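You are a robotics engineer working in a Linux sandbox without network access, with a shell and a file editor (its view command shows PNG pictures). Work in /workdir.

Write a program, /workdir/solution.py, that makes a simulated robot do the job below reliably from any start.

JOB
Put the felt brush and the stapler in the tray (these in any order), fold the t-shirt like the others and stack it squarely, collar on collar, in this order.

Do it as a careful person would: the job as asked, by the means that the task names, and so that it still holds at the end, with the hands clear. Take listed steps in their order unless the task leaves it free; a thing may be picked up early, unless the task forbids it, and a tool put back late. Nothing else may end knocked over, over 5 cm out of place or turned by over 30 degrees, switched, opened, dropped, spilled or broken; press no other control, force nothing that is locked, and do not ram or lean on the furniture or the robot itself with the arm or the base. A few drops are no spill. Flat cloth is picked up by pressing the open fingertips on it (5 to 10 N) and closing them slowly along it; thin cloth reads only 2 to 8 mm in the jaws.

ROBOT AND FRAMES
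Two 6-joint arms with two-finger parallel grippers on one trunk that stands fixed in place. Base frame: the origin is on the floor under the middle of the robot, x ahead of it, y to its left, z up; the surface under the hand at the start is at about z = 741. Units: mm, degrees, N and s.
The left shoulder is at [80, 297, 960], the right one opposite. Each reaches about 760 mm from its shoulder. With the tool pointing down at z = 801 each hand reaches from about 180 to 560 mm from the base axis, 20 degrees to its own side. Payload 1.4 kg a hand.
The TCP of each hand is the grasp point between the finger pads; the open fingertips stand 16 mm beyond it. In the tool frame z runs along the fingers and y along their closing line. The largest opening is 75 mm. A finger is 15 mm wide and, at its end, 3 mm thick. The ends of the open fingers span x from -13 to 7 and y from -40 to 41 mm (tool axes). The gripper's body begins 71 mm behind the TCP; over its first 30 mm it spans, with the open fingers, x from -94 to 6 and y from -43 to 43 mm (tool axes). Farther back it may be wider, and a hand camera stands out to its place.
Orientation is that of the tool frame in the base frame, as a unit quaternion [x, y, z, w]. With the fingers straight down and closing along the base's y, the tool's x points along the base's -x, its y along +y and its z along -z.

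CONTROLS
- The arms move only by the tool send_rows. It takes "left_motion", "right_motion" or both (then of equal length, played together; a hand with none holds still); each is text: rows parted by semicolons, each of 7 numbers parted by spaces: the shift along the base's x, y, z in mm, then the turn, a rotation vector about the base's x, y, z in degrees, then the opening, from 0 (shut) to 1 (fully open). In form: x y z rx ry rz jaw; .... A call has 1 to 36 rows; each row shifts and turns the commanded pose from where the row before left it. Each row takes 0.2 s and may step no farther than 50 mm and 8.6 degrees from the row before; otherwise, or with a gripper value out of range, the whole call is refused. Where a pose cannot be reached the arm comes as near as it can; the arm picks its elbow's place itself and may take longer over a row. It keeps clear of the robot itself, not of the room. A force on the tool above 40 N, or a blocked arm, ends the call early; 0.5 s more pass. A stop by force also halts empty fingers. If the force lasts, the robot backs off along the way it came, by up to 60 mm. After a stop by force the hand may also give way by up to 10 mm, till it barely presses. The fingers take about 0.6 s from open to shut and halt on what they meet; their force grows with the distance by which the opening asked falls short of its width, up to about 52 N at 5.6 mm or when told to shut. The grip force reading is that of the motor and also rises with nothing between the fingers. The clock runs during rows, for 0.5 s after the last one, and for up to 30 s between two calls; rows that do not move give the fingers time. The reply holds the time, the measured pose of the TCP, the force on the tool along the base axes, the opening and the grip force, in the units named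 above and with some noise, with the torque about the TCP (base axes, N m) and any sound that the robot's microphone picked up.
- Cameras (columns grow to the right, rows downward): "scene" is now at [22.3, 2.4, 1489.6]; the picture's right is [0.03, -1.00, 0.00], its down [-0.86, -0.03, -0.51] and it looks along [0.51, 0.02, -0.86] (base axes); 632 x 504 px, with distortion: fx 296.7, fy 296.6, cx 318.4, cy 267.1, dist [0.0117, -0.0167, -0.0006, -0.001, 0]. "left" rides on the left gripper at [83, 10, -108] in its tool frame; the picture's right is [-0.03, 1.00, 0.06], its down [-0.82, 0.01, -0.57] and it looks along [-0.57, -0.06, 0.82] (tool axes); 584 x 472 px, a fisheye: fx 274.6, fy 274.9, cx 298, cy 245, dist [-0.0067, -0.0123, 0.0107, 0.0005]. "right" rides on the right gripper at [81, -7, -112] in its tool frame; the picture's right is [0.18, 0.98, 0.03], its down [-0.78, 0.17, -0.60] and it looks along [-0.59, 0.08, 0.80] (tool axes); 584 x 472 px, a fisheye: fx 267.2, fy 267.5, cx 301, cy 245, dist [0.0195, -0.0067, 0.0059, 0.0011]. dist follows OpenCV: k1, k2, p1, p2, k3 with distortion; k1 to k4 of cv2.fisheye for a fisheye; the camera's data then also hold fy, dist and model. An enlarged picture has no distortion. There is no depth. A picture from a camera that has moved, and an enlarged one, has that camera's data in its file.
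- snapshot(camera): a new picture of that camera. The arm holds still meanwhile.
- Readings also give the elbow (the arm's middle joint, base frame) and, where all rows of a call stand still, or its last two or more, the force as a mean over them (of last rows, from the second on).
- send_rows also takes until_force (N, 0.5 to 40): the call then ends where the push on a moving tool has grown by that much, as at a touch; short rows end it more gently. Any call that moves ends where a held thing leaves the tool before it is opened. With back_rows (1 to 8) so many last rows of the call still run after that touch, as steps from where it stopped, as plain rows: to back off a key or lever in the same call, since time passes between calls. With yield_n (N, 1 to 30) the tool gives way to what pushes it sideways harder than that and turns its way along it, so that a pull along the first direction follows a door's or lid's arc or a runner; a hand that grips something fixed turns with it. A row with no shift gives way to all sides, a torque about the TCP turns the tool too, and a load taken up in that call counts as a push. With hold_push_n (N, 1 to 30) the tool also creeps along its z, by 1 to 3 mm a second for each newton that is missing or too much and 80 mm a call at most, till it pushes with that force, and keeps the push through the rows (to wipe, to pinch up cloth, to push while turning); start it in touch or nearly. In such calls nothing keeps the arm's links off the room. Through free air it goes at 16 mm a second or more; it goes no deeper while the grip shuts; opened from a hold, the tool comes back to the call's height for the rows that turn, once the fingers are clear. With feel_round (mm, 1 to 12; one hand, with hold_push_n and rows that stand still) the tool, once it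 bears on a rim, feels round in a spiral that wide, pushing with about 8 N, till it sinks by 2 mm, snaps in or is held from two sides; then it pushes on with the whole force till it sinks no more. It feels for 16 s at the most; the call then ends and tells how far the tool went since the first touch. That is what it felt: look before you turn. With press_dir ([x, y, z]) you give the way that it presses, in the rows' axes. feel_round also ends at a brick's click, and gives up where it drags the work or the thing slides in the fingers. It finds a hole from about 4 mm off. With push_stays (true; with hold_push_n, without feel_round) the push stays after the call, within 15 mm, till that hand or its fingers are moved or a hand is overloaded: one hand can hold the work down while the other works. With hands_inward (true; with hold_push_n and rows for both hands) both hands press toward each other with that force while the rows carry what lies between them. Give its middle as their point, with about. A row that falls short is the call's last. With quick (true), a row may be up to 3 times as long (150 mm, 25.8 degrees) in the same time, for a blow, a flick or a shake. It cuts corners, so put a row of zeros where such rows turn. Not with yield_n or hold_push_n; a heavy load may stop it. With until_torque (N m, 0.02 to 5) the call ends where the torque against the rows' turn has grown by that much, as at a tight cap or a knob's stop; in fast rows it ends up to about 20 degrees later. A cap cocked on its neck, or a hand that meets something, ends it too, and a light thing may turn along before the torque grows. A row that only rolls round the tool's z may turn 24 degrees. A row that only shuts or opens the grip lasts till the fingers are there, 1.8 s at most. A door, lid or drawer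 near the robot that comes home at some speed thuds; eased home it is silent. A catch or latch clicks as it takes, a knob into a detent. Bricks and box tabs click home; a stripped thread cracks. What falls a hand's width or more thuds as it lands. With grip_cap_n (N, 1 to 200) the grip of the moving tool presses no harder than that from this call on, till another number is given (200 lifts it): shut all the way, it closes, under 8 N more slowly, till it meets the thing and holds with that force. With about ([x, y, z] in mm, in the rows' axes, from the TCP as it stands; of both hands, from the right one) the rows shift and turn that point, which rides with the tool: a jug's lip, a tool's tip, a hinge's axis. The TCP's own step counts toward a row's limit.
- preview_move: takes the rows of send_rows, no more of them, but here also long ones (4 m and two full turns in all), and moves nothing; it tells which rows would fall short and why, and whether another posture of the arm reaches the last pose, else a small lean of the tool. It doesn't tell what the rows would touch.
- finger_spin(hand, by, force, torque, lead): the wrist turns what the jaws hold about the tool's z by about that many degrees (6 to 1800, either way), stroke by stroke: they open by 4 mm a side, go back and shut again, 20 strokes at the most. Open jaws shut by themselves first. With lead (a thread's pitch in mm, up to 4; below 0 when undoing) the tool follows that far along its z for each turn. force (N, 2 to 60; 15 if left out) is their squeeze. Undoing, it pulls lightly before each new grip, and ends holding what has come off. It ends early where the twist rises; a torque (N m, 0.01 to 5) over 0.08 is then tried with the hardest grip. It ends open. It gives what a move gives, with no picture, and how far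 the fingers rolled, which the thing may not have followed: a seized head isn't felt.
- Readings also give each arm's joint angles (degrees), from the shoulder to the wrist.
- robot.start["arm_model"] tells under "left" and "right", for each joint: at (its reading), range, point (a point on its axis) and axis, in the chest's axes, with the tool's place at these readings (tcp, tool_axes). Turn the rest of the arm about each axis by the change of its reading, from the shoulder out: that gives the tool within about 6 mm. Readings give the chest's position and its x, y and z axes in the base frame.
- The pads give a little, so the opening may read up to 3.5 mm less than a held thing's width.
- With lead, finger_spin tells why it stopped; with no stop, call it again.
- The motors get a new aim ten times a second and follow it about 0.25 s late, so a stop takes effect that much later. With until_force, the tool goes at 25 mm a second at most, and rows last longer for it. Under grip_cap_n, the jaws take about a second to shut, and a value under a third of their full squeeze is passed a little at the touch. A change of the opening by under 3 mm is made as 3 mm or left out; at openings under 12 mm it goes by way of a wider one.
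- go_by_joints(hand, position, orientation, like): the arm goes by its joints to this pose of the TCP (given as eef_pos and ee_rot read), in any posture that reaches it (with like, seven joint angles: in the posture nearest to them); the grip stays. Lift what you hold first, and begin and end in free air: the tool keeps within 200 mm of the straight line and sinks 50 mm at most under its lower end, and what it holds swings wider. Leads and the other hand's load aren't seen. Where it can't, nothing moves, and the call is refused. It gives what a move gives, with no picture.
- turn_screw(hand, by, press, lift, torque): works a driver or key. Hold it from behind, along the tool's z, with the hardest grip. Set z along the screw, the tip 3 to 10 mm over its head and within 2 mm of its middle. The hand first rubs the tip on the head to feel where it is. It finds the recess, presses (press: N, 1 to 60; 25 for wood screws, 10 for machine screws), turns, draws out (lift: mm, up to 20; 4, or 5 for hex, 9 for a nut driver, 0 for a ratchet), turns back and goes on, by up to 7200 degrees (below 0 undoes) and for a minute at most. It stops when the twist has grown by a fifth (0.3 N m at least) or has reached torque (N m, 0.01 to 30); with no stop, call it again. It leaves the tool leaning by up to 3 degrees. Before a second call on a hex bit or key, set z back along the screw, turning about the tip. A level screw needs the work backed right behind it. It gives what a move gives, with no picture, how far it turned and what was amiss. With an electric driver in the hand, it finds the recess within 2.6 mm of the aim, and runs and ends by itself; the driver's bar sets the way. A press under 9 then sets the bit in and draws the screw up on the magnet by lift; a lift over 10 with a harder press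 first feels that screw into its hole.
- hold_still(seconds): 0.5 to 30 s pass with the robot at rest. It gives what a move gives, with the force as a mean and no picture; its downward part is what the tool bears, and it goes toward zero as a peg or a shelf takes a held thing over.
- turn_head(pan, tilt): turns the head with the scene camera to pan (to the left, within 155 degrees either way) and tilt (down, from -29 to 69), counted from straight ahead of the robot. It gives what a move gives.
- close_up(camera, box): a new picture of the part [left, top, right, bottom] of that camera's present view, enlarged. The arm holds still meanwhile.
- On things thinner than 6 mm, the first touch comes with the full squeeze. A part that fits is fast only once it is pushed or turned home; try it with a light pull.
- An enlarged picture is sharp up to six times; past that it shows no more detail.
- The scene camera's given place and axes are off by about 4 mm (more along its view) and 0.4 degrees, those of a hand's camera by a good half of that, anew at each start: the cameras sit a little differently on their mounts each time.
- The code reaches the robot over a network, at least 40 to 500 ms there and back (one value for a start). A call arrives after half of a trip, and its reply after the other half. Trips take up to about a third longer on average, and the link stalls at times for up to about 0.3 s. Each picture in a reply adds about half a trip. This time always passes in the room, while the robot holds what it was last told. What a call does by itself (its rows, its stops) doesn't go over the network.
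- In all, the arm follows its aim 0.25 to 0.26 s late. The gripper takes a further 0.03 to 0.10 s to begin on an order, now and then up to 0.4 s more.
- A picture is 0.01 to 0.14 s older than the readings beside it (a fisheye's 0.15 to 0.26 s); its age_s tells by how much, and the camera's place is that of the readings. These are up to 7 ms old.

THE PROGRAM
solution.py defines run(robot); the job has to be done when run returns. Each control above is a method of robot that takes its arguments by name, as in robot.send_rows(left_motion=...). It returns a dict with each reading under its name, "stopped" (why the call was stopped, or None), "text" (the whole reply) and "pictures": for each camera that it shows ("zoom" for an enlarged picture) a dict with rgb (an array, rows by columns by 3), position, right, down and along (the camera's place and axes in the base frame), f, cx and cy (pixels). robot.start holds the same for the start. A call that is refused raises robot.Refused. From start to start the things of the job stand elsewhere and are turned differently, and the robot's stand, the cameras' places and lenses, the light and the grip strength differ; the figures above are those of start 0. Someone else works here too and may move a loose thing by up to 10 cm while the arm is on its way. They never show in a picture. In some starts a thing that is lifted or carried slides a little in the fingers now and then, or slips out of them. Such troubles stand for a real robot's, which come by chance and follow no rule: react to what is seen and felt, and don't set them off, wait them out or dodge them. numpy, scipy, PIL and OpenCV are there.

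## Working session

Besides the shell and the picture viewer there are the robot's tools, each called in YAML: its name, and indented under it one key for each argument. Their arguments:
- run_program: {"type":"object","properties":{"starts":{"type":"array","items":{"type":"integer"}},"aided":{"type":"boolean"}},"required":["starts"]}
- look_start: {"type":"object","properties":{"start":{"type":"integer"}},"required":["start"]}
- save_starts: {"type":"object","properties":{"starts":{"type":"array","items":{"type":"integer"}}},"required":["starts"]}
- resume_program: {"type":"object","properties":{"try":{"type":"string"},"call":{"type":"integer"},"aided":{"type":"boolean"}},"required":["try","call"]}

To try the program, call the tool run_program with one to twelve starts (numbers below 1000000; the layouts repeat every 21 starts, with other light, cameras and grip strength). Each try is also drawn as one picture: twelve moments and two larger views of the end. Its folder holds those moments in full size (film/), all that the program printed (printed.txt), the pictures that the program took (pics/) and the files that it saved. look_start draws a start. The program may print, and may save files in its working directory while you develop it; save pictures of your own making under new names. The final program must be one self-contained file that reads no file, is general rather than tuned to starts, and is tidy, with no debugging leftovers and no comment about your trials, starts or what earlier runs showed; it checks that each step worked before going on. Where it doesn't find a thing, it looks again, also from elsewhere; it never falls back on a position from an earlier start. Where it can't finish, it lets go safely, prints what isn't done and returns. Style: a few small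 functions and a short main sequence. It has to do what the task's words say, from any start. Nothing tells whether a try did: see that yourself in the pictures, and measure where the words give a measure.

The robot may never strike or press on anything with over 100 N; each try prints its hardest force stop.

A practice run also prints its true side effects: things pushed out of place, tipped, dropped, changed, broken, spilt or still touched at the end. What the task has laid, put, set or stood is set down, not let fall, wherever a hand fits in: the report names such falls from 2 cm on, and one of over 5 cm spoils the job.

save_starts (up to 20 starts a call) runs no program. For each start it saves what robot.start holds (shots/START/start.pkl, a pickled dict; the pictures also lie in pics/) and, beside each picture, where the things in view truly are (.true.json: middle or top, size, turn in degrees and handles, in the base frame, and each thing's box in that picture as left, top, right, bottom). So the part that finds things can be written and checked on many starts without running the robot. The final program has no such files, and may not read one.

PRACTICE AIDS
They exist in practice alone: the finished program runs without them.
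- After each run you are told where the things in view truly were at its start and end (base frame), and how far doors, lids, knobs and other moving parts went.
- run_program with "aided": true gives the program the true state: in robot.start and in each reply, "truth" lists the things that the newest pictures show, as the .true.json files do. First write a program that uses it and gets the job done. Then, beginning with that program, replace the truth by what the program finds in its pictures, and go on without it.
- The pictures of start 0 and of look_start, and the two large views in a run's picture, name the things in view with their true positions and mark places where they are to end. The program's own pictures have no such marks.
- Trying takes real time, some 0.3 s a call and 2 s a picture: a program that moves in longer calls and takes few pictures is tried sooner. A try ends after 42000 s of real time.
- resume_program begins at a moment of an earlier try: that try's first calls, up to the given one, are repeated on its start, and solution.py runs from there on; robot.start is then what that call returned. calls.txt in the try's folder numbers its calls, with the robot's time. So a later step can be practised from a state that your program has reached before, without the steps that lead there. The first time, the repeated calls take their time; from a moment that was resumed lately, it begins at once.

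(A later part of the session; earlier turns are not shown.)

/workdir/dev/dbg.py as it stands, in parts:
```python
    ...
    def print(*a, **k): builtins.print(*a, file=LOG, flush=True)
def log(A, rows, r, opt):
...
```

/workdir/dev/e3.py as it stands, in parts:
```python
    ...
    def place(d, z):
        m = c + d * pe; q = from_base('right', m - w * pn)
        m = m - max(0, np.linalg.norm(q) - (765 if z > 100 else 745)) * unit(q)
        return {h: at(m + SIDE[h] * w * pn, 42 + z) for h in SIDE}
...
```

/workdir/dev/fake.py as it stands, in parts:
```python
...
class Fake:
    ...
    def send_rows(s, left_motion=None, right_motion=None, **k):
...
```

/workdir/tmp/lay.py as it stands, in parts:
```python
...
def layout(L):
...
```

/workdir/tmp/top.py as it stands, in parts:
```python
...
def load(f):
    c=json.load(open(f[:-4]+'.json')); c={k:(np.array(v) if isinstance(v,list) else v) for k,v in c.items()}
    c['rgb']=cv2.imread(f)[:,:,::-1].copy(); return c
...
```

View /workdir/tmp/a.png

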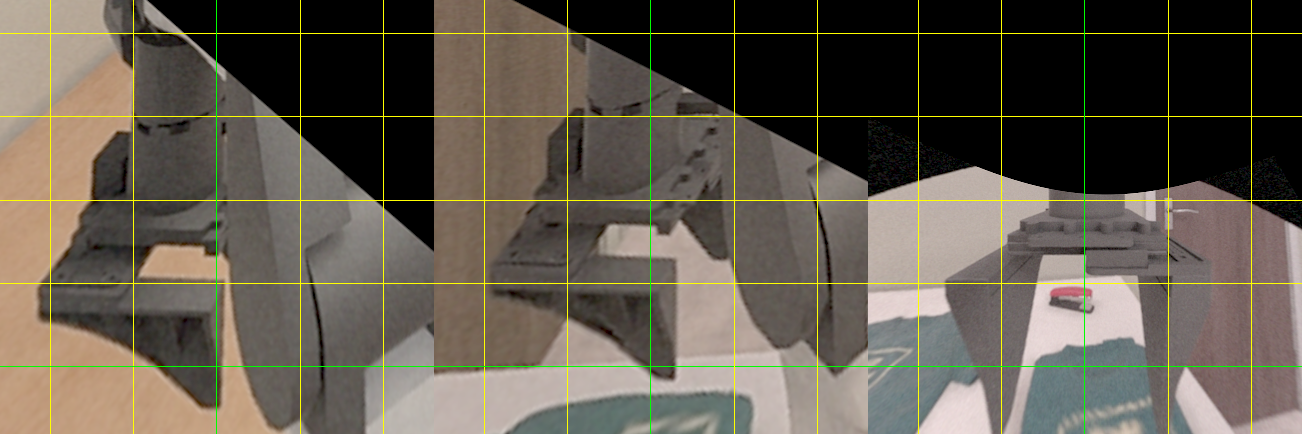

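```bash
cd /workdir
python3 - <<'E'
import json,glob
from PIL import Image
W=Image.new('RGB',(1600,760))
k=0
for s in list(range(1,40)):
    T=json.load(open(f'/workdir/shots/{s}/pics/000_scene.true.json'))['things']; im=Image.open(f'/workdir/shots/{s}/pics/000_scene.png')
    for t in T:
        if t['name']=='felt brush' and 'box' in t and k<20 and s%21 in (0,1,2,5,8,9,10,13,16,17,18,3):
            b=t['box'];x,y=(b[0]+b[2])//2,(b[1]+b[3])//2
            W.paste(im.crop((x-35,y-30,x+45,y+80)).resize((160,220),Image.BICUBIC),(160*(k%10),220*(k//10)));k+=1
for i,(f,b) in enumerate([('runs/007_start3/pics/030_zoom.png',(.05,.0,.33,.25)),('runs/007_start16/pics/062_zoom.png',(.1,.06,.38,.36)),('runs/008_start2/pics/034_zoom.png',(.1,.24,.38,.52)),('runs/008_start15/pics/033_zoom.png',(.74,.42,1,.68))]):
    im=Image.open('/workdir/'+f);w,h=im.size
    W.paste(im.crop((b[0]*w,b[1]*h,b[2]*w,b[3]*h)).resize((400,320),Image.BICUBIC),(400*i,440))
W.save('/workdir/tmp/a.png')
E
```

```text
(no output)
```

View /workdir/tmp/a.png

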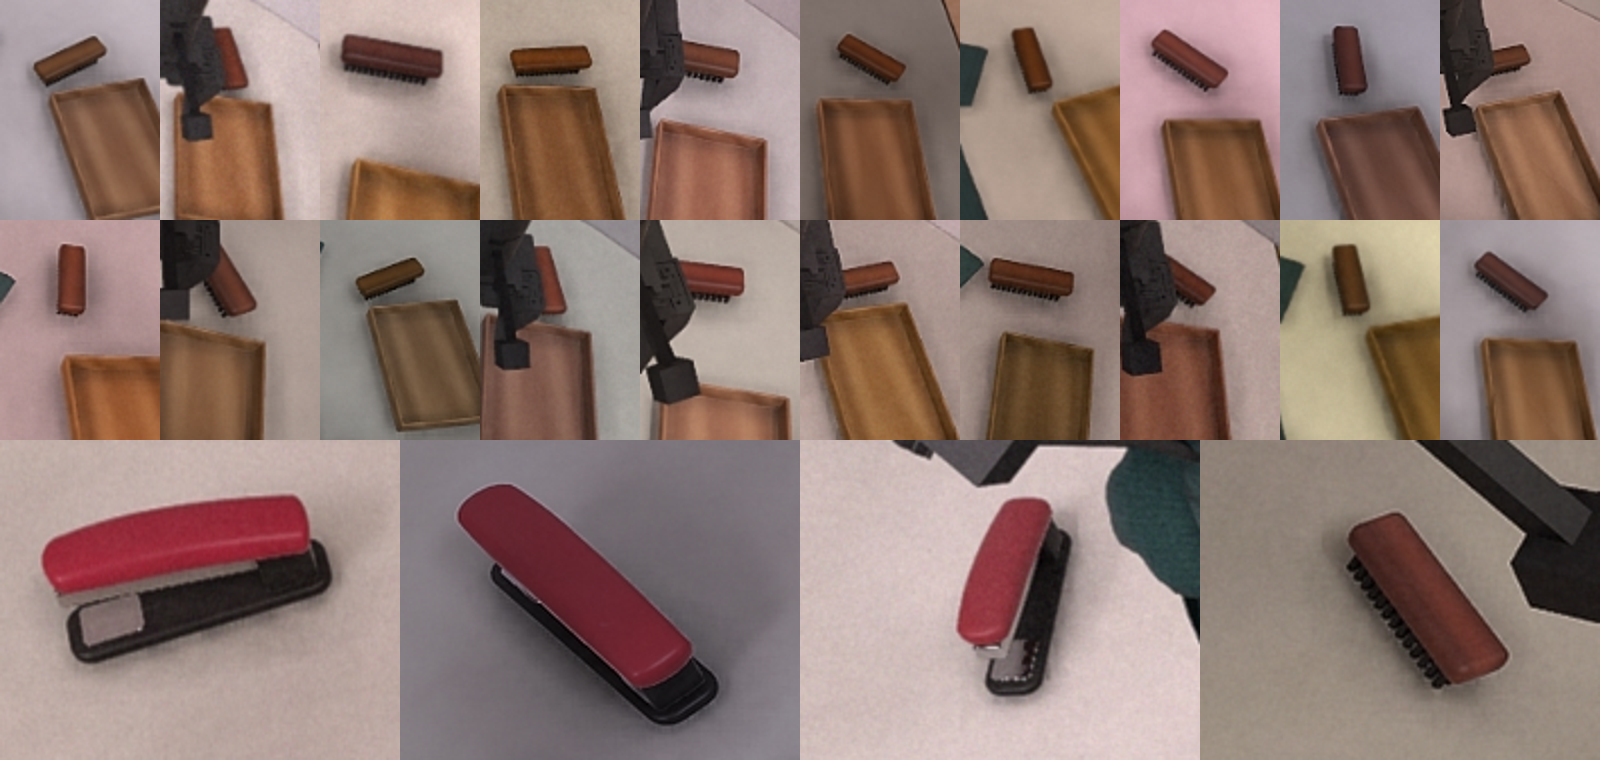

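```bash
cd /workdir; mkdir -p src; cat > src/1_arms.py <<'E'
"""Put the brush and the stapler in the tray, fold the t-shirt and stack it on its pile.

The shirt lies face up, so every fold goes underneath: it is lifted along the fold line and laid
down again. The last fold takes both hands and is made on the pile, which is therefore slid into
their common reach and afterwards back to its place.
"""
from collections import namedtuple

import cv2
import numpy as np
from scipy import ndimage, optimize
from scipy.spatial.transform import Rotation as Rot


class Stuck(Exception):
    """A step cannot be finished."""


# ---------------------------------------------------------------- geometry
UP = np.array([0.0, 0.0, 1.0])


def wrap(angle, period=360.0):
    return (angle + period / 2) % period - period / 2


def heading(v):
    return np.degrees(np.arctan2(v[..., 1], v[..., 0]))


def toward(angle):
    return np.stack([np.cos(np.radians(angle)), np.sin(np.radians(angle))], -1)


def norm(v):
    return np.linalg.norm(v, axis=-1)


def columns(*values):
    return np.stack(np.broadcast_arrays(*values), -1).astype(float)


def combinations(*ranges):
    return columns(*np.meshgrid(*ranges, indexing="ij")).reshape(-1, len(ranges))


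def at(xy, z):
    return columns(np.asarray(xy)[..., 0], np.asarray(xy)[..., 1], z)


def placed(pose, u, v):
    """The point u ahead and v to the left of a pose (x, y, heading) on the table."""
    return pose[..., :2] + columns(u) * toward(pose[..., 2]) + columns(v) * toward(pose[..., 2] + 90)


def local(pose, points):
    d = points[..., :2] - pose[:2]
    return d @ toward(pose[2]), d @ toward(pose[2] + 90)


class Box(namedtuple("Box", "pose length width top")):
    def corners(self):
        return placed(self.pose, np.array([1, 1, -1, -1]) * self.length / 2, np.array([1, -1, -1, 1]) * self.width / 2)

    def gap(self, points):
        u, v = local(self.pose, points)
        return np.max([abs(u) - self.length / 2, abs(v) - self.width / 2, points[..., 2] - self.top], 0)


# ---------------------------------------------------------------- arms
SIDE = {"left": 1, "right": -1}
BASE = {hand: np.array([60.0, 300.0 * side]) for hand, side in SIDE.items()}
PLATE = Box(np.array([40.0, 0, 0]), 220, 810, 895)
FULL = 75.0


def tool(yaw, lean=0.0, roll=0.0):
    """Fingers down and closing across the heading yaw; their tips lean that way and roll to its left."""
    return Rot.from_euler("yxz", columns(180.0 - np.asarray(lean), roll, yaw), degrees=True)


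def hand_points(tip, rot, points):
    return tip[..., None, :] + (np.asarray(points) - [0, 0, 16]) @ np.swapaxes(rot.as_matrix(), -1, -2)


def hand_gap(tip, rot, opening, boxes):
    """Least room between the boxes and the fingers, the gripper's body or its camera."""
    edges = [(7, 3, 16), (-13, 3, 16), (7, 11, 0), (-29, 11, 0), (7, 19, -16), (-45, 19, -16), (7, 36, -48), (-92, 36, -42)]
    parts = np.array([(x, side * (opening / 2 + y), z, 0) for x, flare, z in edges for y in (0, flare) for side in (1, -1)]
                     + [(7, 0, -55, 0), (83, 0, -108, 24), (-44, 0, -120, 45)])
    points = hand_points(tip, rot, parts[:, :3])
    return np.min([box.gap(points) - parts[:, 3] for box in boxes], (0, -1))


def joint_margin(hand, tip, rot):
    """Degrees left to the nearest joint limit with the fingertips at this pose; below zero out of reach."""
    x, y, z = np.moveaxis(rot.as_matrix(), -1, 0)
    wrist = tip - 182.4 * z - 44.0 * x - at(BASE[hand], 960)
    out = at(toward(heading(wrist)), 0)
    pitch = np.arctan2((z * out).sum(-1), -z[..., 2])
    normal = columns(np.cos(pitch)) * out + columns(np.sin(pitch)) * UP
    r, h = norm(wrist[..., :2]) - 20.0 - 74.0 * np.sin(pitch), wrist[..., 2] + 74.0 * np.cos(pitch)
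    bend = np.arccos(np.clip((r * r + h * h - 264.0 ** 2 - 252.2 ** 2) / (2 * 264.0 * 252.2), -1, 1))
    shoulder = np.arctan2(r, h) - np.arctan2(252.2 * np.sin(bend), 264.0 + 252.2 * np.cos(bend))
    shoulder, elbow, pitch, swing, roll = np.degrees([
        shoulder, bend + 0.24, pitch, np.arcsin(np.cross(out, z)[..., 2].clip(-1, 1)),
        np.arctan2((y * normal).sum(-1), -(x * normal).sum(-1))])
    return np.min([118 - shoulder, 175 - elbow, elbow - 30, 88 - abs(180 - pitch - shoulder - elbow),
                   88 - abs(swing), 118 - abs(roll)], 0)


def reaches(hand, tip, rot, margin=7.0):
    return (joint_margin(hand, tip, rot) > margin) & (hand_gap(tip, rot, 20, [PLATE]) > 8 + margin)


def leaned(hand, tip, rot):
    """The orientation nearest to rot, leaning out or in, with which the fingertips get to their place."""
    angles = np.array(sorted(np.arange(-69, 91, 1.5), key=abs))
    axis = at(toward(heading(tip[:2] - BASE[hand]) - 90), 0)
    trials = Rot.from_rotvec(np.outer(angles, axis), degrees=True) * rot
    return trials[int(np.argmax(reaches(hand, tip, trials, 4.0)))]


class Arms:
    """Both arms: their latest readings and their moves. Places are those of the fingertips."""

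    def __init__(self, robot):
        self.robot, self.state = robot, dict(robot.start)
        self.opening = {hand: FULL for hand in SIDE}

    def rot(self, hand):
        return Rot.from_quat(self.state[hand + "_ee_rot"])

    def tip(self, hand):
        return self.state[hand + "_eef_pos"] + self.rot(hand).apply([0, 0, 16])

    def width(self, hand):
        return self.state[hand + "_width"]

    def send(self, steps, **options):
        """Play each hand's steps (shift and turn); tells whether all of them were made."""
        for first in range(0, len(next(iter(steps.values()))), 36):
            rows = {hand + "_motion": ";".join(" ".join("%.3f" % v for v in [*step, self.opening[hand] / FULL])
                                               for step in steps[hand][first:first + 36]) for hand in steps}
            self.state.update(self.robot.send_rows(**rows, **options))
            if self.state["stopped"] or "short by" in self.state["text"]:
                return False
        return True

    def move(self, paths, step=30.0):
        """From free air, pass each hand's equally many (place, orientation) pairs together."""
        now = {hand: (self.tip(hand), self.rot(hand)) for hand in paths}
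        steps = {hand: [] for hand in paths}
        for goals in zip(*paths.values()):
            legs = {hand: (p - now[hand][0], (leaned(hand, p, r) * now[hand][1].inv()).as_rotvec())
                    for hand, (p, r) in zip(paths, goals)}
            count = int(max(max(norm(shift) / step, norm(turn) / 0.11) for shift, turn in legs.values())) + 1
            for hand, (shift, turn) in legs.items():
                p, r = now[hand]
                for part in np.arange(1, count + 1) / count:
                    wanted = leaned(hand, p + shift * part, Rot.from_rotvec(turn * part) * r)
                    change = (wanted * now[hand][1].inv()).as_rotvec(degrees=True)
                    change *= 8.5 / max(norm(change), 8.5)
                    now[hand] = p + shift * part, Rot.from_rotvec(change, degrees=True) * now[hand][1]
                    steps[hand].append([*shift / count, *change])
        return self.send(steps)

    def shift(self, shifts, count=3):
        """A plain shift, also out of a touch, where the command lies beyond the readings."""
        return self.send({hand: [[*np.divide(d, count), 0, 0, 0]] * count for hand, d in shifts.items()})

    def grip(self, hands, opening, count=1, **options):
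        self.opening.update({hand: min(opening, FULL) for hand in hands})
        return self.send({hand: [[0] * 6] * count for hand in hands}, **options)

    def press(self, hands, force):
        """Creep down till the fingertips rest on what is below."""
        for _ in range(8):
            before = {hand: self.tip(hand)[2] for hand in hands}
            self.send({hand: [[0] * 6] * 3 for hand in hands}, hold_push_n=force, press_dir=[0, 0, -1])
            if all(before[hand] - self.tip(hand)[2] < 2 and self.state[hand + "_force"][2] > 0.6 * force for hand in hands):
                return
        raise Stuck("the fingers found nothing to press on")

    def travel(self, goals, opening):
        """Take empty hands to their (place, orientation), passing high above the table."""
        paths = {}
        for hand, (p, r) in goals.items():
            self.opening[hand] = opening
            middle = (self.tip(hand) + p)[:2] / 2 - BASE[hand]
            paths[hand] = [(at(self.tip(hand), max(self.tip(hand)[2], 880)), self.rot(hand)),
                           (at(BASE[hand] + max(norm(middle), 280) * toward(heading(middle)), 925), tool(heading(middle))),
                           (at(p, max(p[2], 870)), r), (p, r)]
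        return self.move(paths, 45)

    def park(self, hands=("right", "left")):
        """Take the hands out of the camera's view."""
        goals = {hand: (np.array([170.0, 560 * SIDE[hand], 945]), tool(60 * SIDE[hand])) for hand in hands}
        for group in [hands] + [[hand] for hand in hands] * 2:
            away = {hand: goals[hand] for hand in group if norm(self.tip(hand) - goals[hand][0]) > 40}
            if away:
                self.travel(away, 45)

E
cat > src/2_see.py <<'E'

# ---------------------------------------------------------------- pictures
CELL = 2.0
GRID = columns(*np.meshgrid(np.arange(960, 90, -CELL), np.arange(830, -680, -CELL), indexing="ij"))


def project(cam, points):
    d = points - cam["position"]
    x, y, z = d @ cam["right"], d @ cam["down"], d @ cam["along"]
    k = cam.get("dist")
    if cam.get("model") == "fisheye":
        angle = np.arctan2(np.hypot(x, y), z)
        scale = angle * np.polyval([*k[::-1], 1], angle ** 2) / (np.hypot(x, y) + 1e-9)
    else:
        scale = (1 if k is None else np.polyval([k[4], k[1], k[0], 1], (x * x + y * y) / z ** 2)) / z
    return columns(cam["cx"] + cam["f"] * x * scale, cam["cy"] + cam.get("fy", cam["f"]) * y * scale)


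def top_view(cam, z):
    """The picture as seen from straight above on GRID, true for what lies at height z."""
    uv = project(cam, at(GRID, z)).astype(np.float32)
    return cv2.remap(cv2.GaussianBlur(np.float32(cam["rgb"]), (0, 0), 0.7), uv[..., 0], uv[..., 1], cv2.INTER_LINEAR) + 2


def cast(cam, points, z):
    """Where points show in the top view for height z."""
    eye = np.array(cam["position"])
    return eye[:2] + (points[:, :2] - eye[:2]) * (z - eye[2]) / (points[:, 2:] - eye[2])


def lookup(image, points):
    cells = np.round((GRID[0, 0] - points[..., :2]) / CELL).astype(int).clip(0, np.array(GRID.shape[:2]) - 1)
    return image[cells[..., 0], cells[..., 1]]


def drawn(polygon, convex=True):
    cells = np.round((GRID[0, 0] - polygon)[:, ::-1] / CELL).astype(np.int32)
    return cv2.fillPoly(np.zeros(GRID.shape[:2], np.uint8), [cv2.convexHull(cells) if convex else cells], 1) > 0


def distance(mask):
    return cv2.distanceTransform(np.uint8(~mask), cv2.DIST_L2, 5).clip(0, 1000) * CELL


def grown(mask, mm):
    return distance(mask) <= mm if mm > 0 else distance(~mask) > -mm


def blobs(mask, least, most=np.inf):
    """The connected parts of a mask whose area (mm2) is in this range, largest first."""
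    count, labels, stats, _ = cv2.connectedComponentsWithStats(np.uint8(mask))
    return [labels == i for i in sorted(range(1, count), key=lambda i: -stats[i, 4]) if least <= stats[i, 4] * CELL ** 2 <= most]


def table_colour(view):
    middle = view[(abs(GRID - [480, 100]) < [290, 480]).all(-1) & (view.sum(-1) > 20)]
    return np.median(middle[middle[:, 2] >= np.percentile(middle[:, 2], 75)], 0)


def cloth_mask(view, table):
    """Where the blue-green cloth is, with its print filled in."""
    soft = cv2.GaussianBlur(view, (0, 0), 1.0) / table
    teal, light = np.log((0.7 * soft[..., 1] + 0.3 * soft[..., 2]) / soft[..., 0]), (view / table).mean(-1)
    level = max(np.percentile(teal[light > 0.08], 98), 0.3)
    core = grown(grown((teal > 0.55 * level) & (light > 0.05) & (light < 0.75), -4), 4)
    mask = core | (grown(core, 5) & (light < 0.65) & (teal > 0.3 * level))
    return ndimage.binary_fill_holes(grown(grown(mask, 3), -3))


def warm_mask(view, table, least):
    """Where something brown or red is."""
    soft = cv2.GaussianBlur(view, (0, 0), 0.8) / table + 0.04
    return grown(grown(np.log(soft[..., 0] / soft[..., 1:].min(-1)) > least, -4), 4)


def block(u, v, z, bevel=0.0):
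    """The corners of a block that spans these ranges, with its upright edges cut off."""
    inward = np.array([bevel, -bevel])
    return np.vstack([combinations(u + inward, v, z), combinations(u, v + inward, z)])


def fit_solid(cam, z, parts, angles, give):
    """Misfit, pose and stretch (length, width) of a solid on the table, from its convex parts' (mask, points)."""
    ways = toward(np.arange(0, 360, 10)).T
    seen = [(GRID[mask] @ ways).max(0) for mask, _ in parts]

    def misfit(x):
        shown = [cast(cam, at(placed(x, p[:, 0] * x[3], p[:, 1] * x[4]), z + p[:, 2]), z) for _, p in parts]
        clear = [(PLATE.gap(at(cast(cam, at(s, z), PLATE.top), 0)) > 6)[(s @ ways).argmax(0)] for s in shown]
        excess = [(s @ ways).max(0) - reach for s, reach in zip(shown, seen)]
        return np.hstack([np.where(c, e, np.minimum(e, 0)) for c, e in zip(clear, excess)] + [(x[3:] - 1) / give])

    fits = [optimize.least_squares(misfit, [*GRID[parts[0][0]].mean(0), angle, 1, 1], loss="soft_l1", f_scale=2.0,
                                   x_scale=[1, 1, 1, 0.01, 0.01], max_nfev=30) for angle in angles]
    best = min(fits, key=lambda fit: fit.cost)
    return best.cost, best.x[:3], best.x[3:]


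def long_axis(mask):
    return heading(np.linalg.eigh(np.cov(GRID[mask].T))[1][:, 1])


# ---------------------------------------------------------------- the things
TRAY = block([-108, 108], [-72, 72], [0, 28], 2)
BRUSH = block([-60, 60], [-19, 19], [16, 33], 4)
STAPLER_BASE = block([-75, 75], [-19, 19], [0, 7], 7)
STAPLER_ARM = block([-62, 75], [-16, 16], [31, 46], 6) @ [[1, 0, 0.12], [0, 1, 0], [0, 0, 1]]
PACKET = (244.0, 215.0)
PILE_TOP = 42.0
PILE = np.vstack([block([-120, 120], [-107, 107], [27, 36], 14), block([-110, 130], [-102, 112], [6, 15], 14)])
STACK = np.vstack([PILE, block([-120, 120], [-107, 107], [46, 60], 14)])
SHIRT = np.array([(0, 182), (292, 184), (277, 219), (386, 275), (452, 167), (500, 58), (484, 0)], float)
SHIRT = np.vstack([SHIRT, SHIRT[-2::-1] * [1, -1]])
PRINT = (338.5, 81.0, 134.0)


def find_tray(cam, z, table):
    warm = ndimage.binary_fill_holes(warm_mask(top_view(cam, z), table, 0.16))
    for core in blobs(grown(warm, -42), 3000, 20000):
        if (abs(GRID[core].mean(0) - [420, -50]) < [260, 520]).all():
            outline = cv2.boxPoints(cv2.minAreaRect(np.float32(GRID[grown(core, 45)])))
            _, pose, size = fit_solid(cam, z, [(warm & drawn(outline), TRAY)], [long_axis(core)], 0.03)
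            return Box(at(pose, wrap(pose[2], 180)), 216 * size[0], 144 * size[1], z + 30)
    return None


def loose_things(cam, z, table, tray):
    """Masks of the small brown or red things outside the tray, the reddest last."""
    view = top_view(cam, z)
    in_tray = drawn(cast(cam, np.vstack([at(tray.corners(), z), at(tray.corners(), z + 45)]), z))
    found = [mask for mask in blobs(warm_mask(view, table, 0.35) & ~grown(in_tray, 2), 2200, 12000)
             if (abs(GRID[mask].mean(0) - [520, 80]) < [370, 650]).all()]
    return sorted(found, key=lambda mask: np.median(view[mask][:, 0] / view[mask][:, 1]) * mask.sum() ** 0.5)


def coloured_part(view, table, rough):
    colour = np.median(view[grown(rough, -4)], 0) / table + 0.04
    parts = blobs(warm_mask(view, table, 0.55 * np.log(colour[0] / colour[1:].min())) & grown(rough, 8), 1500)
    return parts[0] if parts else rough


def fit_brush(cam, z, table, rough):
    mask = coloured_part(top_view(cam, z), table, rough)
    _, pose, size = fit_solid(cam, z, [(mask, BRUSH)], [long_axis(mask)], 0.03)
    return Box(pose, 120 * size[0], 39, z + 35)


def fit_stapler(cam, z, table, rough):
    """The stapler, standing or lying on either side."""
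    view = top_view(cam, z)
    arm = coloured_part(view, table, rough)
    black = grown(grown(((view / table).max(-1) < 0.36) & ~cloth_mask(view, table), -2), 2)
    whole = arm | (black & grown(arm, 50))
    fits = []
    for tilt in (0, 1, -1):
        turn, lift = Rot.from_euler("x", 90 * tilt, degrees=True), [0, 26 * tilt, 19 * abs(tilt)]
        parts = [(arm, turn.apply(STAPLER_ARM) + lift), (whole, turn.apply(np.vstack([STAPLER_ARM, STAPLER_BASE])) + lift)]
        cost, pose, size = fit_solid(cam, z, parts, long_axis(arm) + np.array([0, 180]), 0.02)
        fits.append((cost * (2 if tilt else 1), Box(pose, 150 * size[0], 54 if tilt else 38, z + (38 if tilt else 54))))
    return min(fits, key=lambda fit: fit[0])[1]


def find_shirt(cam, z, table):
    """Pose of the middle of the hem of the spread shirt; turned-over parts do not disturb the fit."""
    masks = blobs(cloth_mask(top_view(cam, z + 4), table), 120000)
    if not masks:
        return None
    off = np.minimum(distance(masks[0]) + distance(~masks[0]), 12)
    u, v = np.vstack([np.linspace(a, b, int(norm(b - a) / 12), endpoint=False) for a, b in zip(SHIRT, np.roll(SHIRT, 1, 0))]).T
    middle = at(GRID[grown(masks[0], -125)].mean(0), 0)
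    for span in (np.array([70, 50, 24]), np.array([6, 6, 2.4])):
        trials = middle + span * combinations(*[np.linspace(-1, 1, 21)] * 3)
        misfit = lookup(off, placed(trials[:, None], u - 250, v)).mean(1)
        middle = trials[misfit.argmin()]
    return at(placed(middle, -250, 0), middle[2]) if misfit.min() < 8 else None


def find_pile(cam, z, table, shirt, angle, solid=PILE):
    """Pose of the pile's top shirt; shirt masks the loose one, and angle is the pile's rough heading."""
    masks = blobs(grown(grown(cloth_mask(top_view(cam, z), table) & ~shirt, -10), 10), 35000)
    return fit_solid(cam, z, [(masks[0], solid)], angle + np.array([-20, 20]), 0.002)[1] if masks else None


def find_print(cam, z, table, rough):
    """Pose of the middle of the print on the shirt's chest."""
    view = top_view(cam, z)
    near = grown(cloth_mask(view, table), -14) & (norm(GRID - rough[:2]) < 140)
    red = cv2.GaussianBlur(view[..., 0], (0, 0), 0.7)[near]
    if len(red) < 3000:
        return None
    middle, size, angle = cv2.minAreaRect(np.float32(GRID[near][red >= np.percentile(red, [50, 99.3]).mean()]))
    return at(middle, rough[2] + wrap(angle - rough[2], 90)) if norm(np.sort(size) - PRINT[1:]) < 25 else None

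E
cat > tmp/t_see.py <<'E'
import pickle,sys,time
sys.path.insert(0,'tmp'); from lay import layout
exec(open('src/1_arms.py').read()); exec(open('src/2_see.py').read())
np.set_printoptions(precision=0,suppress=True)
def err(p,t,per,da=0): return np.round([*(p[:2]-t['centre'][:2]),wrap(p[2]-t['yaw']-da,per)]).astype(int)
import json
for s in [1,3,5,6,7,9,10,12,13,15,16,18,19,22,24,26,28,30,31,33,34,36,37,39]:
    cam=pickle.load(open(f'shots/{s}/start.pkl','rb'))['pictures']['scene']; D=layout(s%21)
    for t in json.load(open(f'shots/{s}/pics/000_scene.true.json'))['things']:
        if 'centre' in t: D[t['name']]=t
    z=D['tray']['foot_top_z'][0]; t0=time.time()
    tb=table_colour(top_view(cam,z)); o=[s]
    tr=find_tray(cam,z,tb)
    if tr:
        o+=['tray',err(tr.pose,D['tray'],90),np.int32([tr.length-D['tray']['size'][1],tr.width-D['tray']['size'][0]])]
        L=loose_things(cam,z,tb,tr); o+=[len(L)]
        if len(L)==2:
            b=fit_brush(cam,z,tb,L[0]); st=fit_stapler(cam,z,tb,L[1]); o+=['br',err(b.pose,D['felt brush'],180),'st',err(st.pose,D['stapler'],360),st.width]
    sh=find_shirt(cam,z,tb)
    if sh is not None:
        o+=['neck',np.int32(placed(sh,484,0)-D['t-shirt']['neck'][:2])]
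        p=find_pile(cam,z,tb,grown(drawn(placed(sh,*SHIRT.T),False),10),0)
        if p is not None: o+=['pile',err(p,D['pile'],360,90)]
    print(*o,round(time.time()-t0,1))
E
python3 tmp/t_see.py
```

```text
1 tray [-5  6  1] [-5 -5] 2 br [-9  8 -1] st [  -9   -7 -179] 38 neck [-13   2] pile [-12  -4  -3] 0.7
3 tray [ 2 -3  1] [-4 -1] 2 br [ 3 -5 -2] st [  -2  -17 -178] 38 neck [-3 -6] pile [ -3 -12  -1] 0.7
5 tray [4 5 1] [-3 -3] 2 br [ 0  6 -1] st [  -1   -2 -179] 38 neck [0 2] pile [-1  0 -4] 0.6
6 tray [4 6 0] [-4 -2] 2 br [5 6 0] st [ -2   9 178] 38 neck [12 -1] pile [ 1  6 -2] 0.6
7 tray [ 4 -1  0] [-3 -3] 2 br [2 0 1] st [  9  -2 179] 38 neck [22 -4] pile [ 9 -2  0] 0.6
9 tray [14  7  1] [1 0] 2 br [14  9 -1] st [ 10  25 179] 38 neck [11 13] pile [ 5 13 -3] 0.6
10 tray [-3 -5  1] [1 0] 2 br [-5 -3  1] st [ -14   -3 -180] 38 neck [-9  0] pile [-11  -2  -4] 0.6
12 tray [-5 -1  0] [-2 -2] 2 br [-8  1  1] st [  -5   -6 -179] 38 neck [-11  -1] pile [-11  -3  -2] 0.7
13 tray [ 6 10  0] [-7 -4] 2 br [ 3 10  1] st [   3   12 -180] 38 neck [ 3 15] pile [ 3 16 -1] 0.6
15 tray [ -2 -10   0] [11  0] 2 br [  7 -13   1] st [  2  -2 179] 38 neck [ 4 -2] pile [ 3 -3  0] 0.6
16 tray [1 4 0] [-2 -2] 2 br [-1  4  0] st [   4    6 -180] 38 neck [0 5] pile [ 1  9 -3] 0.6
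18 tray [6 1 1] [0 0] 2 br [6 4 1] st [  -2    0 -179] 38 neck [0 7] pile [-4  2  0] 0.6
19 tray [-2 -1  0] [-2 -3] 2 br [-3 -2 -1] st [   2   -9 -180] 38 neck [-7 -2] pile [-1 -7 -3] 0.6
22 tray [2 1 1] [-3 -2] 2 br [ 1  2 -1] st [   8   -2 -179] 38 neck [-1  3] pile [-3  0  0] 0.6
24 tray [ 1 -4  1] [-6 -2] 2 br [  3 -23  -2] st [   2    1 -178] 38 neck [0 8] pile [-6  1  0] 0.7
26 tray [ 4 10 -1] [-5 -9] 2 br [ 5 -5 -1] st [   6    8 -180] 38 neck [ 5 14] pile [ 4  9 -4] 0.7
28 tray [5 6 0] [-2 -4] 2 br [1 6 1] st [  6   4 180] 38 neck [22  2] pile [6 3 0] 0.8
30 tray [4 1 1] [-3 -1] 2 br [ -8 -16  -6] st [  1  13 179] 38 neck [5 3] pile [ 0  4 -3] 0.7
31 tray [ 3 -3  0] [-1 -2] 2 br [ 1 -3  0] st [  42   11 -178] 38 0.5
33 tray [-1  0 -1] [-1 -3] 2 br [-1 -2  0] st [  14   -6 -179] 38 neck [ 0 -4] pile [ 4 -2 -2] 0.7
34 tray [ 6 -4  0] [-3 -2] 1 0.3
36 tray [20 -5  1] [-30  -2] 1 neck [3 0] pile [ 2 -4  0] 0.4
37 tray [7 5 0] [-3 -4] 2 br [3 8 1] st [  -3   -1 -179] 38 neck [0 5] pile [-2  0 -3] 0.7
39 tray [-1 -5  0] [-3 -1] 3 neck [-13  -9] pile [ -5 -22   0] 0.4<string>:170: RuntimeWarning: Mean of empty slice.
numpy/_core/_methods.py:136: RuntimeWarning: invalid value encountered in divide
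  ret = um.true_divide(
<string>:32: RuntimeWarning: invalid value encountered in cast
```

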